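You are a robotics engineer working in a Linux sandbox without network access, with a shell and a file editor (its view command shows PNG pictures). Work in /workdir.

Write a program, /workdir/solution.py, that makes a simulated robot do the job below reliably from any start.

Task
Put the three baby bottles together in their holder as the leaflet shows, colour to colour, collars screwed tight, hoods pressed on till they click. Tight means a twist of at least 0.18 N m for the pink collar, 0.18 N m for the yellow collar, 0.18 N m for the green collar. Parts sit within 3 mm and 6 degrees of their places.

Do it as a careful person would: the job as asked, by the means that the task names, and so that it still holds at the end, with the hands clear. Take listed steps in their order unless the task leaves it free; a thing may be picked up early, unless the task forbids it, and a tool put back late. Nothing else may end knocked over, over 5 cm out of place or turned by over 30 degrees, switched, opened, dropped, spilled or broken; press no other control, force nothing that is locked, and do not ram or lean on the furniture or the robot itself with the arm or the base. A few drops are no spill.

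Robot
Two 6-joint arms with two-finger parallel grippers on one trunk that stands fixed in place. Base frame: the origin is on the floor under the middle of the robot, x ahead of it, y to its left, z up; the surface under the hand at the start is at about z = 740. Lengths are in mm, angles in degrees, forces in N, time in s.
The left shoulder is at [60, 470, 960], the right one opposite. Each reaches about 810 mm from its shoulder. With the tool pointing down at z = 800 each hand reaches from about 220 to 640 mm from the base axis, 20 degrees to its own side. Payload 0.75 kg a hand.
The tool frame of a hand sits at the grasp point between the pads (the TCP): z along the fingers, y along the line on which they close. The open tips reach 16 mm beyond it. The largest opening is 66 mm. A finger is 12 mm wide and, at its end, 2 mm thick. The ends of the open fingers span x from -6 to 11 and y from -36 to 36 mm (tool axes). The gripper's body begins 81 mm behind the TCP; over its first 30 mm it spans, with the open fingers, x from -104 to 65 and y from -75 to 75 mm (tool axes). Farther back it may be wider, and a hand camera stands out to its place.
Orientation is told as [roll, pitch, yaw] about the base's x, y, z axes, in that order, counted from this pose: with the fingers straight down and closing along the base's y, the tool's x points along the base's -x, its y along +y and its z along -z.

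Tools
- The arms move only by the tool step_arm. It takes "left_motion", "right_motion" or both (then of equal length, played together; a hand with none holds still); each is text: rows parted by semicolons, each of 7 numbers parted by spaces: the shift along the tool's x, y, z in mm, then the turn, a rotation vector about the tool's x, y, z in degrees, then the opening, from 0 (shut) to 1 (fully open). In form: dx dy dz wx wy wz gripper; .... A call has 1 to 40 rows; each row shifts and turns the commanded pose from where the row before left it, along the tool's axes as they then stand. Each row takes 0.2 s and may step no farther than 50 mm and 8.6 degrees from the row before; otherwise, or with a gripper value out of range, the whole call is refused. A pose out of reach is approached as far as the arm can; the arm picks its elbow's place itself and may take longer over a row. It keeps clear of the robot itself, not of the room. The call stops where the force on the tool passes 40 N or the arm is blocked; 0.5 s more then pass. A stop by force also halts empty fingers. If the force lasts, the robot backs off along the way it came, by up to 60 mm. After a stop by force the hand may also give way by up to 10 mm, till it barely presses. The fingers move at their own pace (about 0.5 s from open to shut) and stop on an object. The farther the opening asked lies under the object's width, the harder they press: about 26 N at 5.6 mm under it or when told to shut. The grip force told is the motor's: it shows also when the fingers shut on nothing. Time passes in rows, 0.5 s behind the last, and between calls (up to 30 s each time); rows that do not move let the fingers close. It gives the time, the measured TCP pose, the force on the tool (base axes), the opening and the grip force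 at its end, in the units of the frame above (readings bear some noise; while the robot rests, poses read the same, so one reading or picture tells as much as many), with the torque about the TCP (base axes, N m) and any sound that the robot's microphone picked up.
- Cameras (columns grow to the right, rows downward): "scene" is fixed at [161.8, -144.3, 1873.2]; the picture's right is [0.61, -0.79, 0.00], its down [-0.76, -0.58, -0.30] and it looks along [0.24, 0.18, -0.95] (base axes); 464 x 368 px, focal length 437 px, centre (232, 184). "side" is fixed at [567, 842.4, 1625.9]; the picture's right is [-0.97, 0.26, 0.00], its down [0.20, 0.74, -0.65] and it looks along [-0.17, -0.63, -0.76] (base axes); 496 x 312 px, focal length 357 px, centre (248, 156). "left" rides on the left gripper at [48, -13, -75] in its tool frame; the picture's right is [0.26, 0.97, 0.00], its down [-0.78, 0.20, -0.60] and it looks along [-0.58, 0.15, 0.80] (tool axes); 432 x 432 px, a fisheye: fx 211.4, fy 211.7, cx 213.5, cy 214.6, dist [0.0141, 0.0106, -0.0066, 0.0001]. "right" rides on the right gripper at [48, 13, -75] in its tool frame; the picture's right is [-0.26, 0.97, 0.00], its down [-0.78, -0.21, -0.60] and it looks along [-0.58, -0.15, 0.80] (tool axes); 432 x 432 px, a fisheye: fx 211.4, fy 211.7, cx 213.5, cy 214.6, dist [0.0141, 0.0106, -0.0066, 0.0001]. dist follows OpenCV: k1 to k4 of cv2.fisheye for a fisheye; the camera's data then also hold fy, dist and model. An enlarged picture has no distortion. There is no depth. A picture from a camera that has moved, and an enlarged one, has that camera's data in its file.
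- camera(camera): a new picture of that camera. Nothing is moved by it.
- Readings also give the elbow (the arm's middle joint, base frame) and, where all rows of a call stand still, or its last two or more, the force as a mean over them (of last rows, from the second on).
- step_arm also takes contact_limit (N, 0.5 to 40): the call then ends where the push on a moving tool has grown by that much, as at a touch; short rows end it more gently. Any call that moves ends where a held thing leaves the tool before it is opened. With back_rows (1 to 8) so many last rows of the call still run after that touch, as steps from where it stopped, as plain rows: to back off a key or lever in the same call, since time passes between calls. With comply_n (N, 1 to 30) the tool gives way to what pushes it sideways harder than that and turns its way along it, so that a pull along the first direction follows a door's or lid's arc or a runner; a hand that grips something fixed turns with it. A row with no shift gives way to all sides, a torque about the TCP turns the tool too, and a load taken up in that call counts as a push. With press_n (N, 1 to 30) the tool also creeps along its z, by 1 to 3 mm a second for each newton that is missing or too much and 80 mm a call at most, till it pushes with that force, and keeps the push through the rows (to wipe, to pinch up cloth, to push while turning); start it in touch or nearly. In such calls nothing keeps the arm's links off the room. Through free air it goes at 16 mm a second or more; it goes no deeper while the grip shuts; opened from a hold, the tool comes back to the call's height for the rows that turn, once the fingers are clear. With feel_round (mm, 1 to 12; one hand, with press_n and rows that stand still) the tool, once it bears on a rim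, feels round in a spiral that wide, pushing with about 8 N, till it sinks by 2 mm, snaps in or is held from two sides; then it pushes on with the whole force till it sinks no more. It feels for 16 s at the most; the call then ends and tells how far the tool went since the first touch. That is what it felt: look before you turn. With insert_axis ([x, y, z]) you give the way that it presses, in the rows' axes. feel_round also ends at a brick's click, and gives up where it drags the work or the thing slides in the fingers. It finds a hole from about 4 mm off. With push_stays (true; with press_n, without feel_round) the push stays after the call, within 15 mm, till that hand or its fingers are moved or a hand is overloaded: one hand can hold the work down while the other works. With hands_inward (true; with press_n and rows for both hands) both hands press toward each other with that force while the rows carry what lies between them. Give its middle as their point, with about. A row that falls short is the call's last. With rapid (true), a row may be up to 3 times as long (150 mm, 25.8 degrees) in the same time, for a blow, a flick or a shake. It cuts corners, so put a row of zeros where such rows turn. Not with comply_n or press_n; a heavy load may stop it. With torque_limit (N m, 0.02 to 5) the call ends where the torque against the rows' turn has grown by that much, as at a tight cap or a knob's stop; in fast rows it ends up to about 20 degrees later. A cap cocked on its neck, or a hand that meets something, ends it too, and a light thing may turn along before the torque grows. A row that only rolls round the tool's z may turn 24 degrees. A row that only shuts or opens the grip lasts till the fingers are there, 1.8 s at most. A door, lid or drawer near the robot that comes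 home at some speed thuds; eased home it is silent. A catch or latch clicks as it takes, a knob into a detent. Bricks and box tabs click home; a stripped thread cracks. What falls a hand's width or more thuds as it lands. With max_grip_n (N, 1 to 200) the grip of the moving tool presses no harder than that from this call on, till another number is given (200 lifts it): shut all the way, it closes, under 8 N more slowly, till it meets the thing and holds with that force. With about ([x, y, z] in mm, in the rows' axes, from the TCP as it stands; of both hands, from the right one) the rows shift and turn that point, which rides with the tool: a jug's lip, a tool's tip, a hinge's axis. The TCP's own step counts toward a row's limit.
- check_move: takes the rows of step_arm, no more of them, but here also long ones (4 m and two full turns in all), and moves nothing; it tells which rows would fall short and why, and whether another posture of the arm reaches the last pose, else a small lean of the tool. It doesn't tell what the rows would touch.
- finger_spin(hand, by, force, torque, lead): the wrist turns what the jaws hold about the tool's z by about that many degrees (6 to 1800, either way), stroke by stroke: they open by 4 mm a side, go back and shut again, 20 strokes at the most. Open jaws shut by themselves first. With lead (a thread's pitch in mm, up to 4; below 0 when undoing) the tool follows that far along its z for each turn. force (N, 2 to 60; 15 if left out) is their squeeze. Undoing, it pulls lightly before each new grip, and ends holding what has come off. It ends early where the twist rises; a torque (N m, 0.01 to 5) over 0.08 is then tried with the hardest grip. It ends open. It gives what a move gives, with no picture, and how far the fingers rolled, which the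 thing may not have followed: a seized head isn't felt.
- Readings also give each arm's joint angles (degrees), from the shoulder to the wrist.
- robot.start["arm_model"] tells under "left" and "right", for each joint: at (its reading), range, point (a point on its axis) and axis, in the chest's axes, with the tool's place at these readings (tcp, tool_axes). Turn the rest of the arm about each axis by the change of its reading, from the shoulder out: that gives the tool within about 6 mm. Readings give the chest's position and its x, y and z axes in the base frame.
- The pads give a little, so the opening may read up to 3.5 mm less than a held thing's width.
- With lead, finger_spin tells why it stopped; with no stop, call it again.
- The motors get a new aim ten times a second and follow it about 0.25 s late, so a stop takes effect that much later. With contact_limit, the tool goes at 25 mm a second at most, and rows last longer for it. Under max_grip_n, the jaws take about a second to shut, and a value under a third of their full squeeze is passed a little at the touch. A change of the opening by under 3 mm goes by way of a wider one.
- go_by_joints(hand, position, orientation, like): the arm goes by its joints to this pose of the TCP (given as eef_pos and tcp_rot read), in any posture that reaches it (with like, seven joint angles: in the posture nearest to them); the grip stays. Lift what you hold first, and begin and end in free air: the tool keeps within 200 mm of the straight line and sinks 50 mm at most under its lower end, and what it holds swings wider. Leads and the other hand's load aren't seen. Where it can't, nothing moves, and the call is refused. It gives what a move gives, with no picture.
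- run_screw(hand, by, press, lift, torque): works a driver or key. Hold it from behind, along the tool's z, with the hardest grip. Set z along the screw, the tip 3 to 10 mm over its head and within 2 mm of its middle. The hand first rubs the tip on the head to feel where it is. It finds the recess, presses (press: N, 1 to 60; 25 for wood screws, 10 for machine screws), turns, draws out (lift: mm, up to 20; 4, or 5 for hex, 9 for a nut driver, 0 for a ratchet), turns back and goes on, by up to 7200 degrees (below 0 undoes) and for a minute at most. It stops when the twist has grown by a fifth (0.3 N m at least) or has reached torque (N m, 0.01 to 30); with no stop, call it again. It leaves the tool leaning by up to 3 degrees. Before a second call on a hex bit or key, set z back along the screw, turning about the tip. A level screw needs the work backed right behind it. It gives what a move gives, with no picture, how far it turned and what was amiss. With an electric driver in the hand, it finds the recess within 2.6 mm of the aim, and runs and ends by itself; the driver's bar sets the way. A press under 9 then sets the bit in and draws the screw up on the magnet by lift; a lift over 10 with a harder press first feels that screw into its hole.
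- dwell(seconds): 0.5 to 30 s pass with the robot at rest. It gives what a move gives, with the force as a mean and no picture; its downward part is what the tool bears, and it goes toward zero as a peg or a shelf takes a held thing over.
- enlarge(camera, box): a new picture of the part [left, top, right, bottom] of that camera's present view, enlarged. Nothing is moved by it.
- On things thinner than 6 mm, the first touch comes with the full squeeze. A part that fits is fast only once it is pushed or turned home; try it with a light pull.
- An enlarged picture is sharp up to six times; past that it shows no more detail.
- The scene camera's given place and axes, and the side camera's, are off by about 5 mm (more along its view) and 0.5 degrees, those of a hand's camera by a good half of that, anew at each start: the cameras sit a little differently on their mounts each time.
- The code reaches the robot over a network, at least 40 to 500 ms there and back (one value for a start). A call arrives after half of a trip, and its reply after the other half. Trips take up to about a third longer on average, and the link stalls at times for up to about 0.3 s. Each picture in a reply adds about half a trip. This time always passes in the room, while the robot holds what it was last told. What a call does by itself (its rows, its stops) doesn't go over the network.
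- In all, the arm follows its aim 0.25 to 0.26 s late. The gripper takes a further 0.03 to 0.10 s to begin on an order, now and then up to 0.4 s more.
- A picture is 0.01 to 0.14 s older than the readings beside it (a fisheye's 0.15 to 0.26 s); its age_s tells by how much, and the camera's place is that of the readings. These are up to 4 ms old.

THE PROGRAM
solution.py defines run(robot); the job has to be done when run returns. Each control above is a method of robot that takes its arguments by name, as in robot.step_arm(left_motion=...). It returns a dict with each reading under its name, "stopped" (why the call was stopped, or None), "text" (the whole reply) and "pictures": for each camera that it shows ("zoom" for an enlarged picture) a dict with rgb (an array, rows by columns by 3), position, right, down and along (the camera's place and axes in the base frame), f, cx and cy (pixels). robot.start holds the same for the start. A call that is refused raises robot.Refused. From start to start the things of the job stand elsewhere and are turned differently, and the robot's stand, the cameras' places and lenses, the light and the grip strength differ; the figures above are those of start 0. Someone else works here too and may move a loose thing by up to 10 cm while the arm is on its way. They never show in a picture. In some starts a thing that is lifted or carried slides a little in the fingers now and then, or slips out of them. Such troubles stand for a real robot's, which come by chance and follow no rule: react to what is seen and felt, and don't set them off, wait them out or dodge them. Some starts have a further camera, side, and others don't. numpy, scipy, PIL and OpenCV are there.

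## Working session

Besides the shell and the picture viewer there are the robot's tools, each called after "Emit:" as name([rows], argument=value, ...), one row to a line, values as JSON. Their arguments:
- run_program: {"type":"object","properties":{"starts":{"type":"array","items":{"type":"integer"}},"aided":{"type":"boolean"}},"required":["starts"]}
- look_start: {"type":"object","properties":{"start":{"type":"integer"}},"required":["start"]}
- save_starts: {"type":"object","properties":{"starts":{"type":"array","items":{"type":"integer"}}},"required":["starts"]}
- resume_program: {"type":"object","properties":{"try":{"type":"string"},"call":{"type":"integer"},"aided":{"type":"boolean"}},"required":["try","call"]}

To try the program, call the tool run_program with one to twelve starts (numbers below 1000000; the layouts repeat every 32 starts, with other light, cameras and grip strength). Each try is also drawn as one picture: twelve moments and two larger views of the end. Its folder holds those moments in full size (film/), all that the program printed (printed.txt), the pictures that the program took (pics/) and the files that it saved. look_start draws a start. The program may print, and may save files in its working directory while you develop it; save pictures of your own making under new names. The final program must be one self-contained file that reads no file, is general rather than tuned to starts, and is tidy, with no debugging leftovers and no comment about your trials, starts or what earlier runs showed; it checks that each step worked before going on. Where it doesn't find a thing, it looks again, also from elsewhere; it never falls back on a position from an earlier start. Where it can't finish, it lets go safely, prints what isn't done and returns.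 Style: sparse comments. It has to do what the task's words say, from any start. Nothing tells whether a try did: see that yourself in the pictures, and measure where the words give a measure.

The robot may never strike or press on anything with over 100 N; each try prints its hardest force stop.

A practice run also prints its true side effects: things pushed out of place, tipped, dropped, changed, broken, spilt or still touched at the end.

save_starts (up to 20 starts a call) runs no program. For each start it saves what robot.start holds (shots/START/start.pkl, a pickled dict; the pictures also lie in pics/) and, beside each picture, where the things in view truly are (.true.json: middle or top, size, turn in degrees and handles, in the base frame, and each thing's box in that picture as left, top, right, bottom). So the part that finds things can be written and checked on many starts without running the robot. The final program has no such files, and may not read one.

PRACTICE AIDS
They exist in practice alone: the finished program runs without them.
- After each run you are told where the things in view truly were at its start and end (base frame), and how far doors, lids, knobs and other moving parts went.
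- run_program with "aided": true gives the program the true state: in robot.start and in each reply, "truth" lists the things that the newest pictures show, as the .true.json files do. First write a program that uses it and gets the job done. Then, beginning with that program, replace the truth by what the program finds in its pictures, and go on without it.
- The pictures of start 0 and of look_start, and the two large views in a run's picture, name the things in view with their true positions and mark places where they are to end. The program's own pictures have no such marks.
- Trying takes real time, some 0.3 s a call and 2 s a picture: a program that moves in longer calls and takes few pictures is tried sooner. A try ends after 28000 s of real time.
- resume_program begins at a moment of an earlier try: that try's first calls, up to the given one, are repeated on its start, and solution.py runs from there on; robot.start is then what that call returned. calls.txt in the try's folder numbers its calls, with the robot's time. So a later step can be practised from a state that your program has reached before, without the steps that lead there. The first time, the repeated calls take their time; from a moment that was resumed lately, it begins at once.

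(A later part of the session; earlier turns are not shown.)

Emit:
run_program(starts=[0,1,2,3,4,5,6,7,8,9,10,11], aided=true)

```text
start 0: the program ran to its end; ended at 54 s after 28 calls; force stops 0; side effects: none; picture: runs/020_start0/film.png
truly, at the start (base frame, mm): bottle holder middle [290.0, 150.0, 759.0], turned -86.0 degrees; pink-banded feeding bottle middle [544.0, 249.0, 792.0], turned 57.0 degrees; vent tube middle [719.0, 346.0, 774.0], turned 12.0 degrees; teat middle [557.0, -60.0, 759.0], turned 161.0 degrees; yellow-banded feeding bottle middle [354.0, 559.0, 792.0], turned -54.0 degrees; vent tube middle [431.0, 180.0, 774.0], turned 90.0 degrees; teat middle [495.0, 117.0, 759.0], turned 63.0 degrees; green-banded feeding bottle middle [494.0, 21.0, 792.0], turned -52.0 degrees; vent tube middle [325.0, 345.0, 774.0], turned 135.0 degrees; teat middle [607.0, -209.0, 759.0], turned -33.0 degrees; pink collar middle [404.0, -144.0, 752.0], turned -14.0 degrees; pink hood middle [387.0, -267.0, 764.0], turned 19.0 degrees; yellow collar middle [399.0, -16.0, 752.0], turned -175.0 degrees; yellow hood middle [706.0, -258.0, 764.0], turned -162.0 degrees; green collar middle [289.0, -302.0, 752.0], turned -8.0 degrees; green hood middle [593.0, 152.0, 764.0], turned -95.0 degrees
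truly, at the end (base frame, mm): bottle holder middle [290.0, 150.0, 759.0], turned -86.0 degrees; pink-banded feeding bottle middle [544.0, 249.0, 792.0], turned 57.0 degrees; vent tube middle [719.0, 346.0, 774.0], turned 12.0 degrees; teat middle [557.0, -60.0, 759.0], turned 161.0 degrees; yellow-banded feeding bottle middle [354.0, 559.0, 792.0], turned -54.0 degrees; vent tube middle [431.0, 180.0, 774.0], turned 90.0 degrees; teat middle [495.0, 117.0, 759.0], turned 63.0 degrees; green-banded feeding bottle middle [494.0, 21.0, 792.0], turned -52.0 degrees; vent tube middle [325.0, 345.0, 774.0], turned 135.0 degrees; teat middle [607.0, -209.0, 759.0], turned -33.0 degrees; pink collar middle [404.0, -144.0, 752.0], turned -14.0 degrees; pink hood middle [387.0, -267.0, 764.0], turned 19.0 degrees; yellow collar middle [399.0, -16.0, 752.0], turned -175.0 degrees; yellow hood middle [706.0, -258.0, 764.0], turned -162.0 degrees; green collar middle [289.0, -302.0, 752.0], turned -8.0 degrees; green hood middle [593.0, 152.0, 764.0], turned -95.0 degrees

start 1: the program ran to its end; ended at 54 s after 28 calls; force stops 0; side effects: none; picture: runs/020_start1/film.png
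truly, at the start (base frame, mm): bottle holder middle [523.0, 178.0, 759.0], turned -90.0 degrees; pink-banded feeding bottle middle [316.0, 510.0, 792.0], turned 99.0 degrees; vent tube middle [379.0, 603.0, 774.0], turned -98.0 degrees; teat middle [307.0, -91.0, 759.0], turned 27.0 degrees; yellow-banded feeding bottle middle [409.0, 347.0, 792.0], turned -12.0 degrees; vent tube middle [466.0, 539.0, 774.0], turned -170.0 degrees; teat middle [316.0, 88.0, 759.0], turned 55.0 degrees; green-banded feeding bottle middle [411.0, 447.0, 792.0], turned -44.0 degrees; vent tube middle [631.0, 272.0, 774.0], turned 173.0 degrees; teat middle [406.0, 59.0, 759.0], turned -22.0 degrees; pink collar middle [420.0, -60.0, 752.0], turned 21.0 degrees; pink hood middle [353.0, 223.0, 764.0], turned 145.0 degrees; yellow collar middle [577.0, -52.0, 752.0], turned -76.0 degrees; yellow hood middle [617.0, 49.0, 764.0], turned 175.0 degrees; green collar middle [572.0, -137.0, 752.0], turned -103.0 degrees; green hood middle [525.0, -250.0, 764.0], turned -133.0 degrees
truly, at the end (base frame, mm): bottle holder middle [523.0, 178.0, 759.0], turned -90.0 degrees; pink-banded feeding bottle middle [316.0, 510.0, 792.0], turned 99.0 degrees; vent tube middle [379.0, 603.0, 774.0], turned -98.0 degrees; teat middle [307.0, -91.0, 759.0], turned 27.0 degrees; yellow-banded feeding bottle middle [409.0, 347.0, 792.0], turned -12.0 degrees; vent tube middle [466.0, 539.0, 774.0], turned -170.0 degrees; teat middle [316.0, 88.0, 759.0], turned 55.0 degrees; green-banded feeding bottle middle [411.0, 447.0, 792.0], turned -44.0 degrees; vent tube middle [631.0, 272.0, 774.0], turned 173.0 degrees; teat middle [406.0, 59.0, 759.0], turned -22.0 degrees; pink collar middle [420.0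, -60.0, 752.0], turned 21.0 degrees; pink hood middle [353.0, 223.0, 764.0], turned 145.0 degrees; yellow collar middle [577.0, -52.0, 752.0], turned -76.0 degrees; yellow hood middle [617.0, 49.0, 764.0], turned 175.0 degrees; green collar middle [572.0, -137.0, 752.0], turned -103.0 degrees; green hood middle [525.0, -250.0, 764.0], turned -133.0 degrees

start 2: the program ran to its end; ended at 54 s after 28 calls; force stops 0; side effects: none; picture: runs/020_start2/film.png
truly, at the start (base frame, mm): bottle holder middle [418.0, 162.0, 759.0], turned 159.0 degrees; pink-banded feeding bottle middle [375.0, 423.0, 792.0], turned -3.0 degrees; vent tube middle [480.0, 635.0, 774.0], turned -142.0 degrees; teat middle [415.0, -154.0, 759.0], turned -54.0 degrees; yellow-banded feeding bottle middle [482.0, 450.0, 792.0], turned 98.0 degrees; vent tube middle [411.0, 532.0, 774.0], turned 157.0 degrees; teat middle [511.0, -236.0, 759.0], turned -143.0 degrees; green-banded feeding bottle middle [629.0, 287.0, 792.0], turned 25.0 degrees; vent tube middle [709.0, 566.0, 774.0], turned 3.0 degrees; teat middle [596.0, -99.0, 759.0], turned -18.0 degrees; pink collar middle [511.0, 9.0, 752.0], turned -121.0 degrees; pink hood middle [688.0, -192.0, 764.0], turned 62.0 degrees; yellow collar middle [363.0, -269.0, 752.0], turned 58.0 degrees; yellow hood middle [635.0, -21.0, 764.0], turned 7.0 degrees; green collar middle [486.0, -77.0, 752.0], turned 176.0 degrees; green hood middle [618.0, 181.0, 764.0], turned -94.0 degrees
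truly, at the end (base frame, mm): bottle holder middle [418.0, 162.0, 759.0], turned 159.0 degrees; pink-banded feeding bottle middle [375.0, 423.0, 792.0], turned -3.0 degrees; vent tube middle [480.0, 635.0, 774.0], turned -142.0 degrees; teat middle [415.0, -154.0, 759.0], turned -54.0 degrees; yellow-banded feeding bottle middle [482.0, 450.0, 792.0], turned 98.0 degrees; vent tube middle [411.0, 532.0, 774.0], turned 157.0 degrees; teat middle [511.0, -236.0, 759.0], turned -143.0 degrees; green-banded feeding bottle middle [629.0, 287.0, 792.0], turned 25.0 degrees; vent tube middle [709.0, 566.0, 774.0], turned 3.0 degrees; teat middle [596.0, -99.0, 759.0], turned -18.0 degrees; pink collar middle [511.0, 9.0, 752.0], turned -121.0 degrees; pink hood middle [688.0, -192.0, 764.0], turned 62.0 degrees; yellow collar middle [363.0, -269.0, 752.0], turned 58.0 degrees; yellow hood middle [635.0, -21.0, 764.0], turned 7.0 degrees; green collar middle [486.0, -77.0, 752.0], turned 176.0 degrees; green hood middle [618.0, 181.0, 764.0], turned -94.0 degrees

start 3: the program ran to its end; ended at 54 s after 28 calls; force stops 0; side effects: none; picture: runs/020_start3/film.png
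truly, at the start (base frame, mm): bottle holder middle [520.0, 300.0, 759.0], turned -90.0 degrees; pink-banded feeding bottle middle [440.0, 640.0, 792.0], turned 46.0 degrees; vent tube middle [341.0, 634.0, 774.0], turned -70.0 degrees; teat middle [494.0, -146.0, 759.0], turned 48.0 degrees; yellow-banded feeding bottle middle [467.0, 762.0, 792.0], turned -67.0 degrees; vent tube middle [675.0, 649.0, 774.0], turned -110.0 degrees; teat middle [299.0, 206.0, 759.0], turned 64.0 degrees; green-banded feeding bottle middle [407.0, 508.0, 792.0], turned -76.0 degrees; vent tube middle [408.0, 425.0, 774.0], turned 153.0 degrees; teat middle [479.0, -29.0, 759.0], turned 120.0 degrees; pink collar middle [592.0, -60.0, 752.0], turned 99.0 degrees; pink hood middle [500.0, 89.0, 764.0], turned 1.0 degrees; yellow collar middle [350.0, 303.0, 752.0], turned -15.0 degrees; yellow hood middle [405.0, -1.0, 764.0], turned -13.0 degrees; green collar middle [381.0, 215.0, 752.0], turned 51.0 degrees; green hood middle [632.0, 183.0, 764.0], turned 73.0 degrees
truly, at the end (base frame, mm): bottle holder middle [520.0, 300.0, 759.0], turned -90.0 degrees; pink-banded feeding bottle middle [440.0, 640.0, 792.0], turned 46.0 degrees; vent tube middle [341.0, 634.0, 774.0], turned -70.0 degrees; teat middle [494.0, -146.0, 759.0], turned 48.0 degrees; yellow-banded feeding bottle middle [467.0, 762.0, 792.0], turned -67.0 degrees; vent tube middle [675.0, 649.0, 774.0], turned -110.0 degrees; teat middle [299.0, 206.0, 759.0], turned 64.0 degrees; green-banded feeding bottle middle [407.0, 508.0, 792.0], turned -76.0 degrees; vent tube middle [408.0, 425.0, 774.0], turned 153.0 degrees; teat middle [479.0, -29.0, 759.0], turned 120.0 degrees; pink collar middle [592.0,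 -60.0, 752.0], turned 99.0 degrees; pink hood middle [500.0, 89.0, 764.0], turned 1.0 degrees; yellow collar middle [350.0, 303.0, 752.0], turned -15.0 degrees; yellow hood middle [405.0, -1.0, 764.0], turned -13.0 degrees; green collar middle [381.0, 215.0, 752.0], turned 51.0 degrees; green hood middle [632.0, 183.0, 764.0], turned 73.0 degrees

start 4: the program ran to its end; ended at 59 s after 28 calls; force stops 0; side effects: none; picture: runs/020_start4/film.png
truly, at the start (base frame, mm): bottle holder middle [501.0, 202.0, 759.0], turned -82.0 degrees; pink-banded feeding bottle middle [479.0, 456.0, 792.0], turned -68.0 degrees; vent tube middle [501.0, 537.0, 774.0], turned -97.0 degrees; teat middle [630.0, 185.0, 759.0], turned 97.0 degrees; yellow-banded feeding bottle middle [594.0, 635.0, 792.0], turned -77.0 degrees; vent tube middle [314.0, 457.0, 774.0], turned 35.0 degrees; teat middle [371.0, -133.0, 759.0], turned -179.0 degrees; green-banded feeding bottle middle [324.0, 309.0, 792.0], turned 70.0 degrees; vent tube middle [368.0, 385.0, 774.0], turned -80.0 degrees; teat middle [400.0, -28.0, 759.0], turned 79.0 degrees; pink collar middle [639.0, -115.0, 752.0], turned 167.0 degrees; pink hood middle [522.0, -141.0, 764.0], turned 54.0 degrees; yellow collar middle [505.0, -14.0, 752.0], turned 19.0 degrees; yellow hood middle [405.0, -235.0, 764.0], turned -4.0 degrees; green collar middle [340.0, 151.0, 752.0], turned -12.0 degrees; green hood middle [651.0, -223.0, 764.0], turned -46.0 degrees
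truly, at the end (base frame, mm): bottle holder middle [501.0, 202.0, 759.0], turned -82.0 degrees; pink-banded feeding bottle middle [479.0, 456.0, 792.0], turned -68.0 degrees; vent tube middle [501.0, 537.0, 774.0], turned -97.0 degrees; teat middle [630.0, 185.0, 759.0], turned 97.0 degrees; yellow-banded feeding bottle middle [594.0, 635.0, 792.0], turned -77.0 degrees; vent tube middle [314.0, 457.0, 774.0], turned 35.0 degrees; teat middle [371.0, -133.0, 759.0], turned -179.0 degrees; green-banded feeding bottle middle [324.0, 309.0, 792.0], turned 70.0 degrees; vent tube middle [368.0, 385.0, 774.0], turned -80.0 degrees; teat middle [400.0, -28.0, 759.0], turned 79.0 degrees; pink collar middle [639.0, -115.0, 752.0], turned 167.0 degrees; pink hood middle [522.0, -141.0, 764.0], turned 54.0 degrees; yellow collar middle [505.0, -14.0, 752.0], turned 19.0 degrees; yellow hood middle [405.0, -235.0, 764.0], turned -4.0 degrees; green collar middle [340.0, 151.0, 752.0], turned -12.0 degrees; green hood middle [651.0, -223.0, 764.0], turned -46.0 degrees

start 5: the program ran to its end; ended at 53 s after 28 calls; force stops 0; side effects: none; picture: runs/020_start5/film.png
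truly, at the start (base frame, mm): bottle holder middle [498.0, 133.0, 759.0], turned -73.0 degrees; pink-banded feeding bottle middle [316.0, 330.0, 792.0], turned -97.0 degrees; vent tube middle [283.0, 421.0, 774.0], turned -98.0 degrees; teat middle [363.0, 166.0, 759.0], turned -27.0 degrees; yellow-banded feeding bottle middle [376.0, 464.0, 792.0], turned -24.0 degrees; vent tube middle [440.0, 486.0, 753.0], turned 128.0 degrees; teat middle [568.0, -116.0, 759.0], turned 33.0 degrees; green-banded feeding bottle middle [325.0, 252.0, 792.0], turned 5.0 degrees; vent tube middle [461.0, 557.0, 774.0], turned 76.0 degrees; teat middle [284.0, -9.0, 759.0], turned -129.0 degrees; pink collar middle [299.0, -128.0, 752.0], turned -63.0 degrees; pink hood middle [343.0, -356.0, 764.0], turned -127.0 degrees; yellow collar middle [475.0, -122.0, 752.0], turned -80.0 degrees; yellow hood middle [530.0, -329.0, 764.0], turned 27.0 degrees; green collar middle [301.0, 70.0, 752.0], turned 113.0 degrees; green hood middle [380.0, -110.0, 764.0], turned 94.0 degrees
truly, at the end (base frame, mm): bottle holder middle [498.0, 133.0, 759.0], turned -73.0 degrees; pink-banded feeding bottle middle [316.0, 330.0, 792.0], turned -97.0 degrees; vent tube middle [283.0, 421.0, 774.0], turned -98.0 degrees; teat middle [363.0, 166.0, 759.0], turned -27.0 degrees; yellow-banded feeding bottle middle [376.0, 464.0, 792.0], turned -24.0 degrees; vent tube middle [440.0, 486.0, 753.0], turned 128.0 degrees; teat middle [568.0, -116.0, 759.0], turned 33.0 degrees; green-banded feeding bottle middle [325.0, 252.0, 792.0], turned 5.0 degrees; vent tube middle [461.0, 557.0, 774.0], turned 76.0 degrees; teat middle [284.0, -9.0, 759.0], turned -129.0 degrees; pink collar middle [299.0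, -128.0, 752.0], turned -63.0 degrees; pink hood middle [343.0, -356.0, 764.0], turned -127.0 degrees; yellow collar middle [475.0, -122.0, 752.0], turned -80.0 degrees; yellow hood middle [530.0, -329.0, 764.0], turned 27.0 degrees; green collar middle [301.0, 70.0, 752.0], turned 113.0 degrees; green hood middle [380.0, -110.0, 764.0], turned 94.0 degrees

start 6: the program ran to its end; ended at 55 s after 28 calls; force stops 0; side effects: none; picture: runs/020_start6/film.png
truly, at the start (base frame, mm): bottle holder middle [474.0, 164.0, 759.0], turned 97.0 degrees; pink-banded feeding bottle middle [662.0, 351.0, 792.0], turned -81.0 degrees; vent tube middle [655.0, 211.0, 774.0], turned -46.0 degrees; teat middle [584.0, -172.0, 759.0], turned -109.0 degrees; yellow-banded feeding bottle middle [491.0, 587.0, 792.0], turned -158.0 degrees; vent tube middle [436.0, 436.0, 774.0], turned 6.0 degrees; teat middle [334.0, 43.0, 759.0], turned -81.0 degrees; green-banded feeding bottle middle [333.0, 301.0, 792.0], turned -172.0 degrees; vent tube middle [326.0, 405.0, 774.0], turned -126.0 degrees; teat middle [401.0, -150.0, 759.0], turned 165.0 degrees; pink collar middle [447.0, -324.0, 752.0], turned -66.0 degrees; pink hood middle [625.0, -46.0, 764.0], turned 39.0 degrees; yellow collar middle [351.0, -236.0, 752.0], turned -29.0 degrees; yellow hood middle [530.0, -71.0, 764.0], turned 92.0 degrees; green collar middle [637.0, 52.0, 752.0], turned 86.0 degrees; green hood middle [327.0, 181.0, 764.0], turned 5.0 degrees
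truly, at the end (base frame, mm): bottle holder middle [474.0, 164.0, 759.0], turned 97.0 degrees; pink-banded feeding bottle middle [662.0, 351.0, 792.0], turned -81.0 degrees; vent tube middle [655.0, 211.0, 774.0], turned -46.0 degrees; teat middle [584.0, -172.0, 759.0], turned -109.0 degrees; yellow-banded feeding bottle middle [491.0, 587.0, 792.0], turned -158.0 degrees; vent tube middle [436.0, 436.0, 774.0], turned 6.0 degrees; teat middle [334.0, 43.0, 759.0], turned -81.0 degrees; green-banded feeding bottle middle [333.0, 301.0, 792.0], turned -172.0 degrees; vent tube middle [326.0, 405.0, 774.0], turned -126.0 degrees; teat middle [401.0, -150.0, 759.0], turned 165.0 degrees; pink collar middle [447.0, -324.0, 752.0], turned -66.0 degrees; pink hood middle [625.0, -46.0, 764.0], turned 39.0 degrees; yellow collar middle [351.0, -236.0, 752.0], turned -29.0 degrees; yellow hood middle [530.0, -71.0, 764.0], turned 92.0 degrees; green collar middle [637.0, 52.0, 752.0], turned 86.0 degrees; green hood middle [327.0, 181.0, 764.0], turned 5.0 degrees

start 7: the program ran to its end; ended at 57 s after 28 calls; force stops 0; side effects: none; picture: runs/020_start7/film.png
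truly, at the start (base frame, mm): bottle holder middle [569.0, 149.0, 759.0], turned -118.0 degrees; pink-banded feeding bottle middle [453.0, 441.0, 792.0], turned -11.0 degrees; vent tube middle [306.0, 458.0, 774.0], turned -125.0 degrees; teat middle [434.0, -180.0, 759.0], turned -155.0 degrees; yellow-banded feeding bottle middle [367.0, 561.0, 792.0], turned -35.0 degrees; vent tube middle [424.0, 356.0, 774.0], turned 127.0 degrees; teat middle [621.0, -163.0, 759.0], turned 2.0 degrees; green-banded feeding bottle middle [340.0, 298.0, 792.0], turned -159.0 degrees; vent tube middle [680.0, 383.0, 774.0], turned -102.0 degrees; teat middle [361.0, -52.0, 759.0], turned 11.0 degrees; pink collar middle [433.0, -353.0, 752.0], turned 157.0 degrees; pink hood middle [301.0, -275.0, 764.0], turned 100.0 degrees; yellow collar middle [346.0, 201.0, 752.0], turned 138.0 degrees; yellow hood middle [645.0, -271.0, 764.0], turned 152.0 degrees; green collar middle [476.0, -74.0, 752.0], turned 42.0 degrees; green hood middle [581.0, -62.0, 764.0], turned -162.0 degrees
truly, at the end (base frame, mm): bottle holder middle [569.0, 149.0, 759.0], turned -118.0 degrees; pink-banded feeding bottle middle [453.0, 441.0, 792.0], turned -11.0 degrees; vent tube middle [306.0, 458.0, 774.0], turned -125.0 degrees; teat middle [434.0, -180.0, 759.0], turned -155.0 degrees; yellow-banded feeding bottle middle [367.0, 561.0, 792.0], turned -35.0 degrees; vent tube middle [424.0, 356.0, 774.0], turned 127.0 degrees; teat middle [621.0, -163.0, 759.0], turned 2.0 degrees; green-banded feeding bottle middle [340.0, 298.0, 792.0], turned -159.0 degrees; vent tube middle [680.0, 383.0, 774.0], turned -102.0 degrees; teat middle [361.0, -52.0, 759.0], turned 11.0 degrees; pink collar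 middle [433.0, -353.0, 752.0], turned 157.0 degrees; pink hood middle [301.0, -275.0, 764.0], turned 100.0 degrees; yellow collar middle [346.0, 201.0, 752.0], turned 138.0 degrees; yellow hood middle [645.0, -271.0, 764.0], turned 152.0 degrees; green collar middle [476.0, -74.0, 752.0], turned 42.0 degrees; green hood middle [581.0, -62.0, 764.0], turned -162.0 degrees

start 8: the program ran to its end; ended at 56 s after 28 calls; force stops 0; side effects: none; picture: runs/020_start8/film.png
truly, at the start (base frame, mm): bottle holder middle [503.0, 88.0, 759.0], turned -88.0 degrees; pink-banded feeding bottle middle [328.0, 406.0, 792.0], turned -90.0 degrees; vent tube middle [407.0, 400.0, 774.0], turned -81.0 degrees; teat middle [635.0, -169.0, 759.0], turned -99.0 degrees; yellow-banded feeding bottle middle [459.0, 544.0, 792.0], turned 31.0 degrees; vent tube middle [390.0, 183.0, 774.0], turned -69.0 degrees; teat middle [370.0, -10.0, 759.0], turned 71.0 degrees; green-banded feeding bottle middle [384.0, 265.0, 792.0], turned 84.0 degrees; vent tube middle [295.0, 299.0, 774.0], turned 112.0 degrees; teat middle [361.0, -120.0, 759.0], turned -136.0 degrees; pink collar middle [600.0, -256.0, 752.0], turned 32.0 degrees; pink hood middle [369.0, -199.0, 764.0], turned 22.0 degrees; yellow collar middle [489.0, -220.0, 752.0], turned 2.0 degrees; yellow hood middle [446.0, -314.0, 764.0], turned -47.0 degrees; green collar middle [377.0, 102.0, 752.0], turned 77.0 degrees; green hood middle [492.0, -100.0, 764.0], turned 2.0 degrees
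truly, at the end (base frame, mm): bottle holder middle [503.0, 88.0, 759.0], turned -88.0 degrees; pink-banded feeding bottle middle [328.0, 406.0, 792.0], turned -90.0 degrees; vent tube middle [407.0, 400.0, 774.0], turned -81.0 degrees; teat middle [635.0, -169.0, 759.0], turned -99.0 degrees; yellow-banded feeding bottle middle [459.0, 544.0, 792.0], turned 31.0 degrees; vent tube middle [390.0, 183.0, 774.0], turned -69.0 degrees; teat middle [370.0, -10.0, 759.0], turned 71.0 degrees; green-banded feeding bottle middle [384.0, 265.0, 792.0], turned 84.0 degrees; vent tube middle [295.0, 299.0, 774.0], turned 112.0 degrees; teat middle [361.0, -120.0, 759.0], turned -136.0 degrees; pink collar middle [600.0, -256.0, 752.0], turned 32.0 degrees; pink hood middle [369.0, -199.0, 764.0], turned 22.0 degrees; yellow collar middle [489.0, -220.0, 752.0], turned 2.0 degrees; yellow hood middle [446.0, -314.0, 764.0], turned -47.0 degrees; green collar middle [377.0, 102.0, 752.0], turned 77.0 degrees; green hood middle [492.0, -100.0, 764.0], turned 2.0 degrees

start 9: the program ran to its end; ended at 52 s after 28 calls; force stops 0; side effects: none; picture: runs/020_start9/film.png
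truly, at the start (base frame, mm): bottle holder middle [490.0, 167.0, 759.0], turned -75.0 degrees; pink-banded feeding bottle middle [360.0, 337.0, 792.0], turned 176.0 degrees; vent tube middle [653.0, 488.0, 774.0], turned -19.0 degrees; teat middle [396.0, -190.0, 759.0], turned 56.0 degrees; yellow-banded feeding bottle middle [339.0, 438.0, 792.0], turned 176.0 degrees; vent tube middle [660.0, 268.0, 774.0], turned -126.0 degrees; teat middle [536.0, -92.0, 759.0], turned -169.0 degrees; green-banded feeding bottle middle [452.0, 406.0, 792.0], turned 73.0 degrees; vent tube middle [450.0, 623.0, 774.0], turned 20.0 degrees; teat middle [631.0, -87.0, 759.0], turned 79.0 degrees; pink collar middle [644.0, 49.0, 752.0], turned 115.0 degrees; pink hood middle [471.0, -164.0, 764.0], turned 76.0 degrees; yellow collar middle [341.0, 85.0, 752.0], turned -3.0 degrees; yellow hood middle [572.0, -244.0, 764.0], turned -160.0 degrees; green collar middle [316.0, -104.0, 752.0], turned -65.0 degrees; green hood middle [648.0, 154.0, 764.0], turned 137.0 degrees
truly, at the end (base frame, mm): bottle holder middle [490.0, 167.0, 759.0], turned -75.0 degrees; pink-banded feeding bottle middle [360.0, 337.0, 792.0], turned 176.0 degrees; vent tube middle [653.0, 488.0, 774.0], turned -19.0 degrees; teat middle [396.0, -190.0, 759.0], turned 56.0 degrees; yellow-banded feeding bottle middle [339.0, 438.0, 792.0], turned 176.0 degrees; vent tube middle [660.0, 268.0, 774.0], turned -126.0 degrees; teat middle [536.0, -92.0, 759.0], turned -169.0 degrees; green-banded feeding bottle middle [452.0, 406.0, 792.0], turned 73.0 degrees; vent tube middle [450.0, 623.0, 774.0], turned 20.0 degrees; teat middle [631.0, -87.0, 759.0], turned 79.0 degrees; pink collar middle [644.0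, 49.0, 752.0], turned 115.0 degrees; pink hood middle [471.0, -164.0, 764.0], turned 76.0 degrees; yellow collar middle [341.0, 85.0, 752.0], turned -3.0 degrees; yellow hood middle [572.0, -244.0, 764.0], turned -160.0 degrees; green collar middle [316.0, -104.0, 752.0], turned -65.0 degrees; green hood middle [648.0, 154.0, 764.0], turned 137.0 degrees

start 10: the program ran to its end; ended at 58 s after 28 calls; force stops 0; side effects: none; picture: runs/020_start10/film.png
truly, at the start (base frame, mm): bottle holder middle [506.0, 210.0, 759.0], turned -94.0 degrees; pink-banded feeding bottle middle [445.0, 632.0, 792.0], turned 53.0 degrees; vent tube middle [648.0, 292.0, 774.0], turned 2.0 degrees; teat middle [627.0, 161.0, 759.0], turned -80.0 degrees; yellow-banded feeding bottle middle [658.0, 503.0, 792.0], turned 141.0 degrees; vent tube middle [316.0, 472.0, 774.0], turned 178.0 degrees; teat middle [441.0, -176.0, 759.0], turned 155.0 degrees; green-banded feeding bottle middle [457.0, 455.0, 792.0], turned 67.0 degrees; vent tube middle [560.0, 516.0, 785.0], turned -92.0 degrees; teat middle [391.0, 126.0, 759.0], turned 26.0 degrees; pink collar middle [534.0, -153.0, 752.0], turned 15.0 degrees; pink hood middle [638.0, -84.0, 764.0], turned 27.0 degrees; yellow collar middle [366.0, 209.0, 752.0], turned -141.0 degrees; yellow hood middle [317.0, -124.0, 764.0], turned -100.0 degrees; green collar middle [623.0, 61.0, 752.0], turned -166.0 degrees; green hood middle [398.0, -16.0, 764.0], turned 153.0 degrees
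truly, at the end (base frame, mm): bottle holder middle [506.0, 210.0, 759.0], turned -94.0 degrees; pink-banded feeding bottle middle [445.0, 632.0, 792.0], turned 53.0 degrees; vent tube middle [648.0, 292.0, 774.0], turned 2.0 degrees; teat middle [627.0, 161.0, 759.0], turned -80.0 degrees; yellow-banded feeding bottle middle [658.0, 503.0, 792.0], turned 141.0 degrees; vent tube middle [316.0, 472.0, 774.0], turned 178.0 degrees; teat middle [441.0, -176.0, 759.0], turned 155.0 degrees; green-banded feeding bottle middle [457.0, 455.0, 792.0], turned 67.0 degrees; vent tube middle [560.0, 516.0, 785.0], turned -92.0 degrees; teat middle [391.0, 126.0, 759.0], turned 26.0 degrees; pink collar middle [534.0, -153.0, 752.0], turned 15.0 degrees; pink hood middle [638.0, -84.0, 764.0], turned 27.0 degrees; yellow collar middle [366.0, 209.0, 752.0], turned -141.0 degrees; yellow hood middle [317.0, -124.0, 764.0], turned -100.0 degrees; green collar middle [623.0, 61.0, 752.0], turned -166.0 degrees; green hood middle [398.0, -16.0, 764.0], turned 153.0 degrees

start 11: the program ran to its end; ended at 55 s after 28 calls; force stops 0; side effects: none; picture: runs/020_start11/film.png
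truly, at the start (base frame, mm): bottle holder middle [442.0, 126.0, 759.0], turned 85.0 degrees; pink-banded feeding bottle middle [284.0, 266.0, 792.0], turned 110.0 degrees; vent tube middle [595.0, 589.0, 774.0], turned 42.0 degrees; teat middle [528.0, -228.0, 759.0], turned 13.0 degrees; yellow-banded feeding bottle middle [429.0, 436.0, 792.0], turned 110.0 degrees; vent tube middle [349.0, 579.0, 774.0], turned 147.0 degrees; teat middle [631.0, -131.0, 759.0], turned 124.0 degrees; green-banded feeding bottle middle [620.0, 485.0, 792.0], turned 131.0 degrees; vent tube middle [292.0, 446.0, 774.0], turned -18.0 degrees; teat middle [284.0, -120.0, 759.0], turned -161.0 degrees; pink collar middle [312.0, 122.0, 752.0], turned 139.0 degrees; pink hood middle [456.0, -131.0, 764.0], turned 16.0 degrees; yellow collar middle [345.0, -297.0, 752.0], turned -31.0 degrees; yellow hood middle [551.0, -96.0, 764.0], turned 111.0 degrees; green collar middle [440.0, -315.0, 752.0], turned -3.0 degrees; green hood middle [561.0, 62.0, 764.0], turned 26.0 degrees
truly, at the end (base frame, mm): bottle holder middle [442.0, 126.0, 759.0], turned 85.0 degrees; pink-banded feeding bottle middle [284.0, 266.0, 792.0], turned 110.0 degrees; vent tube middle [595.0, 589.0, 774.0], turned 42.0 degrees; teat middle [528.0, -228.0, 759.0], turned 13.0 degrees; yellow-banded feeding bottle middle [429.0, 436.0, 792.0], turned 110.0 degrees; vent tube middle [349.0, 579.0, 774.0], turned 147.0 degrees; teat middle [631.0, -131.0, 759.0], turned 124.0 degrees; green-banded feeding bottle middle [620.0, 485.0, 792.0], turned 131.0 degrees; vent tube middle [292.0, 446.0, 774.0], turned -18.0 degrees; teat middle [284.0, -120.0, 759.0], turned -161.0 degrees; pink collar middle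 [312.0, 122.0, 752.0], turned 139.0 degrees; pink hood middle [456.0, -131.0, 764.0], turned 16.0 degrees; yellow collar middle [345.0, -297.0, 752.0], turned -31.0 degrees; yellow hood middle [551.0, -96.0, 764.0], turned 111.0 degrees; green collar middle [440.0, -315.0, 752.0], turned -3.0 degrees; green hood middle [561.0, 62.0, 764.0], turned 26.0 degrees
```

```bash
cd /workdir; ls; wc -l src/* dev/*; cat src/a_geo.py src/b_view.py
```

```text
__pycache__
dev
pics
runs
shots
solution.py
src
start0
     162 src/a_geo.py
     159 src/b_view.py
     205 src/c_arm.py
     156 src/d_world.py
       4 dev/build.sh
     126 dev/cal1.pkl
      18 dev/cal1.py
      60 dev/cal2.py
      32 dev/cal3.py
      17 dev/colstat.py
      57 dev/dbg.py
      88 dev/exp1.py
      98 dev/exp2.py
      17 dev/exp3.py
      18 dev/exp4.py
      34 dev/fing.py
      15 dev/fing2.py
      50 dev/fing3.py
     169 dev/geo0.py
      14 dev/lib.py
      12 dev/mont.py
      14 dev/plot.py
      37 dev/stiff.py
      31 dev/stiff2.py
   18291 dev/zooms.pkl
   19884 total
"""Assemble three baby bottles in their holder: bottles, vent tubes, teats, collars, hoods."""
import itertools

import cv2
import numpy as np
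from scipy import ndimage
from scipy.spatial.transform import Rotation

TABLE = 740.0
UP = np.array([0.0, 0.0, 1.0])
DOWN = np.diag([-1.0, 1.0, -1.0])
COLOURS = ('pink', 'yellow', 'green')


# ---------------------------------------------------------------- geometry

def unit(v):
    return v / (np.linalg.norm(v, axis=-1, keepdims=True) + 1e-12)


def norm(v):
    return np.linalg.norm(v, axis=-1)


def ramp(x, lo, hi):
    return np.clip((x - lo) / (hi - lo), 0, 1)


def turn(v):
    """Rotation matrix of a rotation vector in degrees."""
    return Rotation.from_rotvec(np.radians(v)).as_matrix()


def turn_of(R):
    return np.degrees(Rotation.from_matrix(R).as_rotvec())


def rot_y(a):
    return turn(np.multiply.outer(a, [0.0, 1.0, 0.0]))


def rot_z(a):
    return turn(np.multiply.outer(a, UP))


def angle(a, b):
    return np.degrees(np.arccos(np.clip(np.sum(a * b, -1), -1, 1)))


def align(a, b):
    """The shortest rotation that takes direction a to direction b."""
    axis = np.cross(a, b)
    if norm(axis) < 1e-6:
        axis = np.cross(a, [0.6, 0.8, 0.0])
    return turn(unit(axis) * angle(a, b))


def heading(a):
    return np.array([np.cos(np.radians(a)), np.sin(np.radians(a)), 0.0])


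def bearing(v):
    return np.degrees(np.arctan2(v[..., 1], v[..., 0]))


class Shape:
    """A solid of revolution; the profile (r, z) runs from the axis outward, up and back."""

    def __init__(self, profile):
        self.profile = p = np.array(profile, float)
        self.sides = np.roll(p, -1, 0) - p
        self.normals = unit(self.sides[:, ::-1] * [1, -1])
        self.radius, self.height = p.max(0)
        self.span = np.hypot(self.radius, self.height / 2)
        mask = np.zeros((int(self.height * 4) + 9, int(self.radius * 4) + 9), np.uint8)
        corners = np.where(p[:, :1] == 0, p - [2, 0], p) + [0, 1]
        cv2.fillPoly(mask, [np.round(corners * 64).astype(np.int32)], 1, shift=4)
        self.mask = cv2.erode(mask, np.ones((3, 3), np.uint8)) > 0
        field = np.pad(mask[::4, ::4] > 0, ((60, 60), (0, 60)))
        self.field = ndimage.distance_transform_edt(~field) - ndimage.distance_transform_edt(field)

    def contains(self, P):
        i = np.clip((P[..., 2] + 1) * 4 + 0.5, 0, self.mask.shape[0] - 1).astype(int)
        j = np.clip(np.hypot(P[..., 0], P[..., 1]) * 4 + 0.5, 0, self.mask.shape[1] - 1).astype(int)
        return self.mask[i, j]

    def distance(self, P):
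        i = np.clip(P[..., 2] + 61.5, 0, self.field.shape[0] - 1).astype(int)
        j = np.clip(np.hypot(P[..., 0], P[..., 1]) + 0.5, 0, self.field.shape[1] - 1).astype(int)
        return self.field[i, j]

    def outline(self, eye, step):
        """Rows of point, tangent and outward normal along the contours seen from eye."""
        rho, facing = np.hypot(eye[0], eye[1]) + 1e-6, np.arctan2(eye[1], eye[0])
        rows = []
        for (r, z), side, before, n in zip(self.profile, self.sides, np.roll(self.normals, 1, 0), self.normals):
            if r > 0 and before[0] * n[1] > before[1] * n[0]:
                a = np.linspace(0, 2 * np.pi, max(12, int(2 * np.pi * r / step)), endpoint=False)
                sight = np.c_[rho * np.cos(a) - r, np.full(len(a), eye[2] - z)]
                a = a[(sight @ before) * (sight @ n) < 0] + facing
                c, s, one, m = np.cos(a), np.sin(a), np.ones(len(a)), before + n
                rows.append(np.c_[r * c, r * s, z * one, -s, c, 0 * one, m[0] * c, m[0] * s, m[1] * one])
            count = int(norm(side) / step + 0.5)
            if n[0] > 0.05 and count:
                limb = (n[0] * r - n[1] * (eye[2] - z)) / (n[0] * rho)
                q = [r, z] + side * ((np.arange(count) + 0.5) / count)[:, None]
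                for a in facing + np.arccos(limb) * np.array([1, -1]) if abs(limb) < 1 else ():
                    plane = np.array([[np.cos(a), np.sin(a), 0], UP])
                    rows.append(np.c_[q @ plane, np.tile(np.r_[side @ plane, n @ plane], (count, 1))])
        return np.vstack(rows)


SHAPES = {
    'ring': Shape([(0, 12), (33, 12), (33, 36.5), (32, 37.8), (29, 37.8), (27.8, 36.2), (27.8, 13), (0, 13)]),
    'bottle': Shape([(0, 0), (25, 0), (27, 2), (27, 75), (25.5, 81), (20.5, 87), (20, 92), (20, 99),
                     (19.3, 104), (17, 104), (17, 88), (0, 88)]),
    'vent': Shape([(0, 0), (4.4, 0), (4.4, 39), (14.5, 48), (14.5, 54), (19.4, 54), (19.4, 63), (9, 63),
                   (9, 68), (0, 68)]),
    'teat': Shape([(0, 0), (19.5, 0), (19.5, 2.5), (13.5, 2.5), (13.7, 11), (11.9, 17), (7.9, 21), (5.3, 25),
                   (5.2, 29), (5.7, 33.3), (4.2, 36.8), (0, 38.2)]),
    'collar': Shape([(22, 0), (26.8, 0), (27, 14.5), (25, 17.5), (23, 17.5), (23, 23.5), (21.8, 24.8),
                     (14.6, 24.8), (14.6, 22.5), (22, 22.5)]),
    'hood': Shape([(0, 0), (26.5, 0), (26.5, 28), (24.3, 38.6), (19.2, 45.3), (13.9, 47.4), (8, 48.7), (0, 49)]),
}
RING_PITCH = 88.0


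class Solid:
    """A shape with a colour at a pose; p is the middle of its foot."""

    def __init__(self, kind, colour, p, R=None):
        self.kind, self.colour, self.shape = kind, colour, SHAPES[kind]
        self.p = np.array(p, float)
        self.R = np.eye(3) if R is None else R

    @property
    def axis(self):
        return self.R[:, 2]

    @property
    def middle(self):
        return self.p + self.axis * self.shape.height / 2

    @property
    def tint(self):
        return {'bottle': 'white', 'vent': 'blue', 'teat': 'amber'}.get(self.kind, self.colour)

    def at(self, p, R=None):
        return Solid(self.kind, self.colour, p, self.R if R is None else R)

    def distance(self, X):
        return self.shape.distance((X - self.p) @ self.R)

    def hides(self, X, eye):
        span = self.shape.span
        sight = unit(eye - X)
        t = np.sum((self.middle - X) * sight, 1)
        near = (norm(X + t[:, None] * sight - self.middle) < span) & (t > -span)
        if near.any():
            ts = np.maximum(t[near, None] + np.linspace(-span, span, int(span * 1.5)), 1.5)
            near[near] = self.shape.contains((X[near, None] + ts[..., None] * sight[near, None] - self.p) @ self.R).any(1)
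        return near


# ---------------------------------------------------------------- pictures

def likeness(c, tint):
    """How much RGB values (0 to 1) look like a tint, from 0 to 1."""
    R, G, B = c[..., 0], c[..., 1], c[..., 2]
    S = R + G + B + 0.06
    if tint == 'green':
        return ramp((G - np.maximum(R, B)) / S, 0.0, 0.06)
    if tint == 'blue':
        return ramp((B - R) / S, 0.13, 0.22)
    if tint == 'pink':
        return ramp((R - G) / S, 0.06, 0.12) * ramp((B - G) / (np.abs(R - G) + 0.02), -0.25, -0.05)
    if tint == 'yellow':
        return ramp((G - B) / S, 0.14, 0.21) * ramp((R - G) / S, -0.06, 0.0)
    if tint == 'amber':
        return ramp((G - B) / S, 0.12, 0.18) * ramp((R - G) / S, 0.02, 0.07) * ramp(R, 0.15, 0.35)
    if tint == 'white':
        return ramp(np.abs(R - B) / S, 0.17, 0.10) * ramp(S, 0.6, 1.0)
    return ramp(c.max(-1), 0.3, 0.18) * ramp(np.ptp(c, axis=-1), 0.09, 0.05)


class View:
    """A picture with its camera, pinhole or fisheye."""

    def __init__(self, picture):
        self.rgb = picture['rgb'].astype(np.float32) / 255
        self.p = np.array(picture['position'], float)
        u, _, vt = np.linalg.svd(np.array([picture['right'], picture['down'], picture['along']], float).T)
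        self.R = u @ vt
        self.dist = picture.get('dist')
        self.f = np.array([picture['f'], picture.get('fy', picture['f'])])
        self.c = np.array([picture['cx'], picture['cy']]) - (0.5 if self.dist is None else 0.0)
        self.blind = np.zeros(self.rgb.shape[:2], np.uint8)
        if self.dist is not None:
            self.blind[:] = 1
            cv2.circle(self.blind, (int(self.c[0]), int(self.c[1])), int(self.f[0] * 1.08), 0, -1)

    def project(self, X):
        c = (X - self.p) @ self.R
        if self.dist is None:
            return c[..., :2] / np.maximum(c[..., 2:], 1e-3) * self.f + self.c
        r = norm(c[..., :2])[..., None] + 1e-9
        t = np.minimum(np.arctan2(r, c[..., 2:]), 1.6)
        return c[..., :2] / r * t * np.polyval([*self.dist[::-1], 1], t * t) * self.f + self.c

    def sees(self, uv):
        h, w = self.blind.shape
        u, v = np.clip(uv[..., 0], 0, w - 1).astype(int), np.clip(uv[..., 1], 0, h - 1).astype(int)
        return (u > 2) & (v > 2) & (u < w - 4) & (v < h - 4) & (self.blind[v, u] == 0)

    def pixel_size(self, X):
        return norm(X - self.p) / self.f[0]

    def contour(self, rows):
        """Pixels and outward picture normals of outline rows."""
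        X = rows[:, :3]
        uv = self.project(X)
        n = unit(self.project(X + 0.1 * unit(rows[:, 3:6])) - uv)[:, ::-1] * [1, -1]
        outward = self.project(X + 0.1 * unit(rows[:, 6:])) - uv
        return X, uv, n * np.sign(np.sum(n * outward, 1))[:, None]

    def outline(self, solid, others):
        step = max(1.2, 2.5 * self.pixel_size(solid.middle))
        rows = solid.shape.outline((self.p - solid.p) @ solid.R, step)
        rows = (rows.reshape(-1, 3) @ solid.R.T).reshape(-1, 9) + np.r_[solid.p, np.zeros(6)]
        rows = rows[self.sees(self.project(rows[:, :3]))]
        sight = unit(solid.middle - self.p)
        for other in [solid] + [o for o in others if o is not solid]:
            offset = other.middle - self.p
            if len(rows) and norm(np.cross(offset, sight)) < solid.shape.span * 1.6 + other.shape.span:
                rows = rows[~other.hides(rows[:, :3], self.p)]
        return self.contour(rows)

    def edges(self, X, uv, n, tint, reach):
        """For each contour point: pixels to the nearest fitting edge, its strength, and pixels per mm."""
        s = np.arange(-reach - 2, reach + 2.01, 0.5)
        line = (uv[:, None] + s[None, :, None] * n[:, None]).astype(np.float32)
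        c = np.clip(cv2.remap(self.rgb, line[..., 0], line[..., 1], cv2.INTER_CUBIC), 0, 1)
        s, inner, outer = s[4:-4], c[:, :-8], c[:, 8:]
        step = norm(c[:, 6:-2] - c[:, 2:-6])
        contrast = step / (0.15 + (inner + outer).mean(2))
        score = np.minimum(contrast, 0.5 + 0.1 * contrast) * np.exp(-0.5 * (s / reach) ** 2)
        score *= (0.05 + likeness(inner, tint)) * (1.15 - likeness(outer, tint))
        peak = (step[:, 1:-1] >= step[:, :-2]) & (step[:, 1:-1] > step[:, 2:])
        score = score[:, 1:-1] * peak
        k, i = np.arange(len(uv)), score.argmax(1)
        a, b, c = step[k, i], step[k, i + 1], step[k, i + 2]
        offset = s[i + 1] + 0.5 * np.clip(0.5 * (a - c) / (a - 2 * b + c - 1e-9), -0.5, 0.5)
        slope = np.stack([np.sum((self.project(X + 0.05 * e) - uv) * n, 1) / 0.05 for e in np.eye(3)], 1)
        return offset, ramp(score[k, i], 0.02, 0.15), slope


def robust_step(J, offset, weight, information, pull, reach):
    """One Gauss-Newton step that discounts stray edges; gives the step, the information and the misfits."""
    x = np.zeros(J.shape[1])
    for scale in (reach, reach / 2, reach / 4):
        misfit = offset - J @ x
        w = weight / (1 + (misfit / max(scale, 0.8)) ** 2) ** 2
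        H = J.T @ (J * w[:, None]) + information
        x = np.linalg.solve(H, J.T @ (w * offset) + pull)
    return x, H, offset - J @ x


def point_weight(count):
    """Errors along one outline are alike, so many points count for no more than a few dozen."""
    return min(1.0, 40 / count) / 0.4 ** 2


def fit(views, solid, others, shift, tilt=0.0, reaches=(8, 5, 3, 2, 2), pivot=None):
    """Move a copy of solid onto its edges in the views, about as far as shift (mm) and tilt (degrees) allow.

    Gives the copy, the share of its outline that lies on edges, and the number of outline points.
    """
    solid = solid.at(solid.p)
    pivot = solid.shape.height / 2 if pivot is None else pivot
    information = np.diag(1 / np.r_[np.ones(3) * shift, np.ones(3) * tilt + 1e-3, 0.3] ** 2)
    total = np.zeros(7)
    for reach in reaches:
        centre = solid.p + solid.axis * pivot
        found = []
        for view in views:
            X, uv, n = view.outline(solid, others)
            if len(X) > 5:
                offset, strength, slope = view.edges(X, uv, n, solid.tint, reach)
                found.append(np.c_[slope, np.radians(np.cross(X - centre, slope)), np.ones(len(X)), offset, strength])
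        if not found:
            return solid, 0.0, 0
        J, offset, strength = np.split(np.vstack(found), [7, 8], axis=1)
        offset, strength = offset[:, 0], strength[:, 0]
        x, _, misfit = robust_step(J, offset, strength * point_weight(len(J)), information, -information @ total, reach)
        total[:6] += x[:6]
        solid.R = turn(x[3:6]) @ solid.R
        solid.p = centre + x[:3] - solid.axis * pivot
    return solid, float(np.mean(strength * (np.abs(misfit) < 1.2))), len(J)


class Filter:
    """One Gaussian estimate of all calibrations and of the parts' places."""

    def __init__(self):
        self.x, self.P = np.zeros(0), np.zeros((0, 0))

    def add(self, value, sigma):
        index = len(self.x) + np.arange(len(sigma))
        self.x = np.r_[self.x, np.zeros(len(sigma))]
        self.P = np.pad(self.P, (0, len(sigma)))
        self.reset(index, value, sigma)
        return index

    def reset(self, index, value, sigma):
        self.x[index] = value
        self.P[index, :] = self.P[:, index] = 0
        self.P[index, index] = np.square(sigma)

    def loosen(self, index, ways):
        """Admit unknown motion of the entries; each row of ways is one way of moving."""
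        self.P[np.ix_(index, index)] += ways.T @ ways
```

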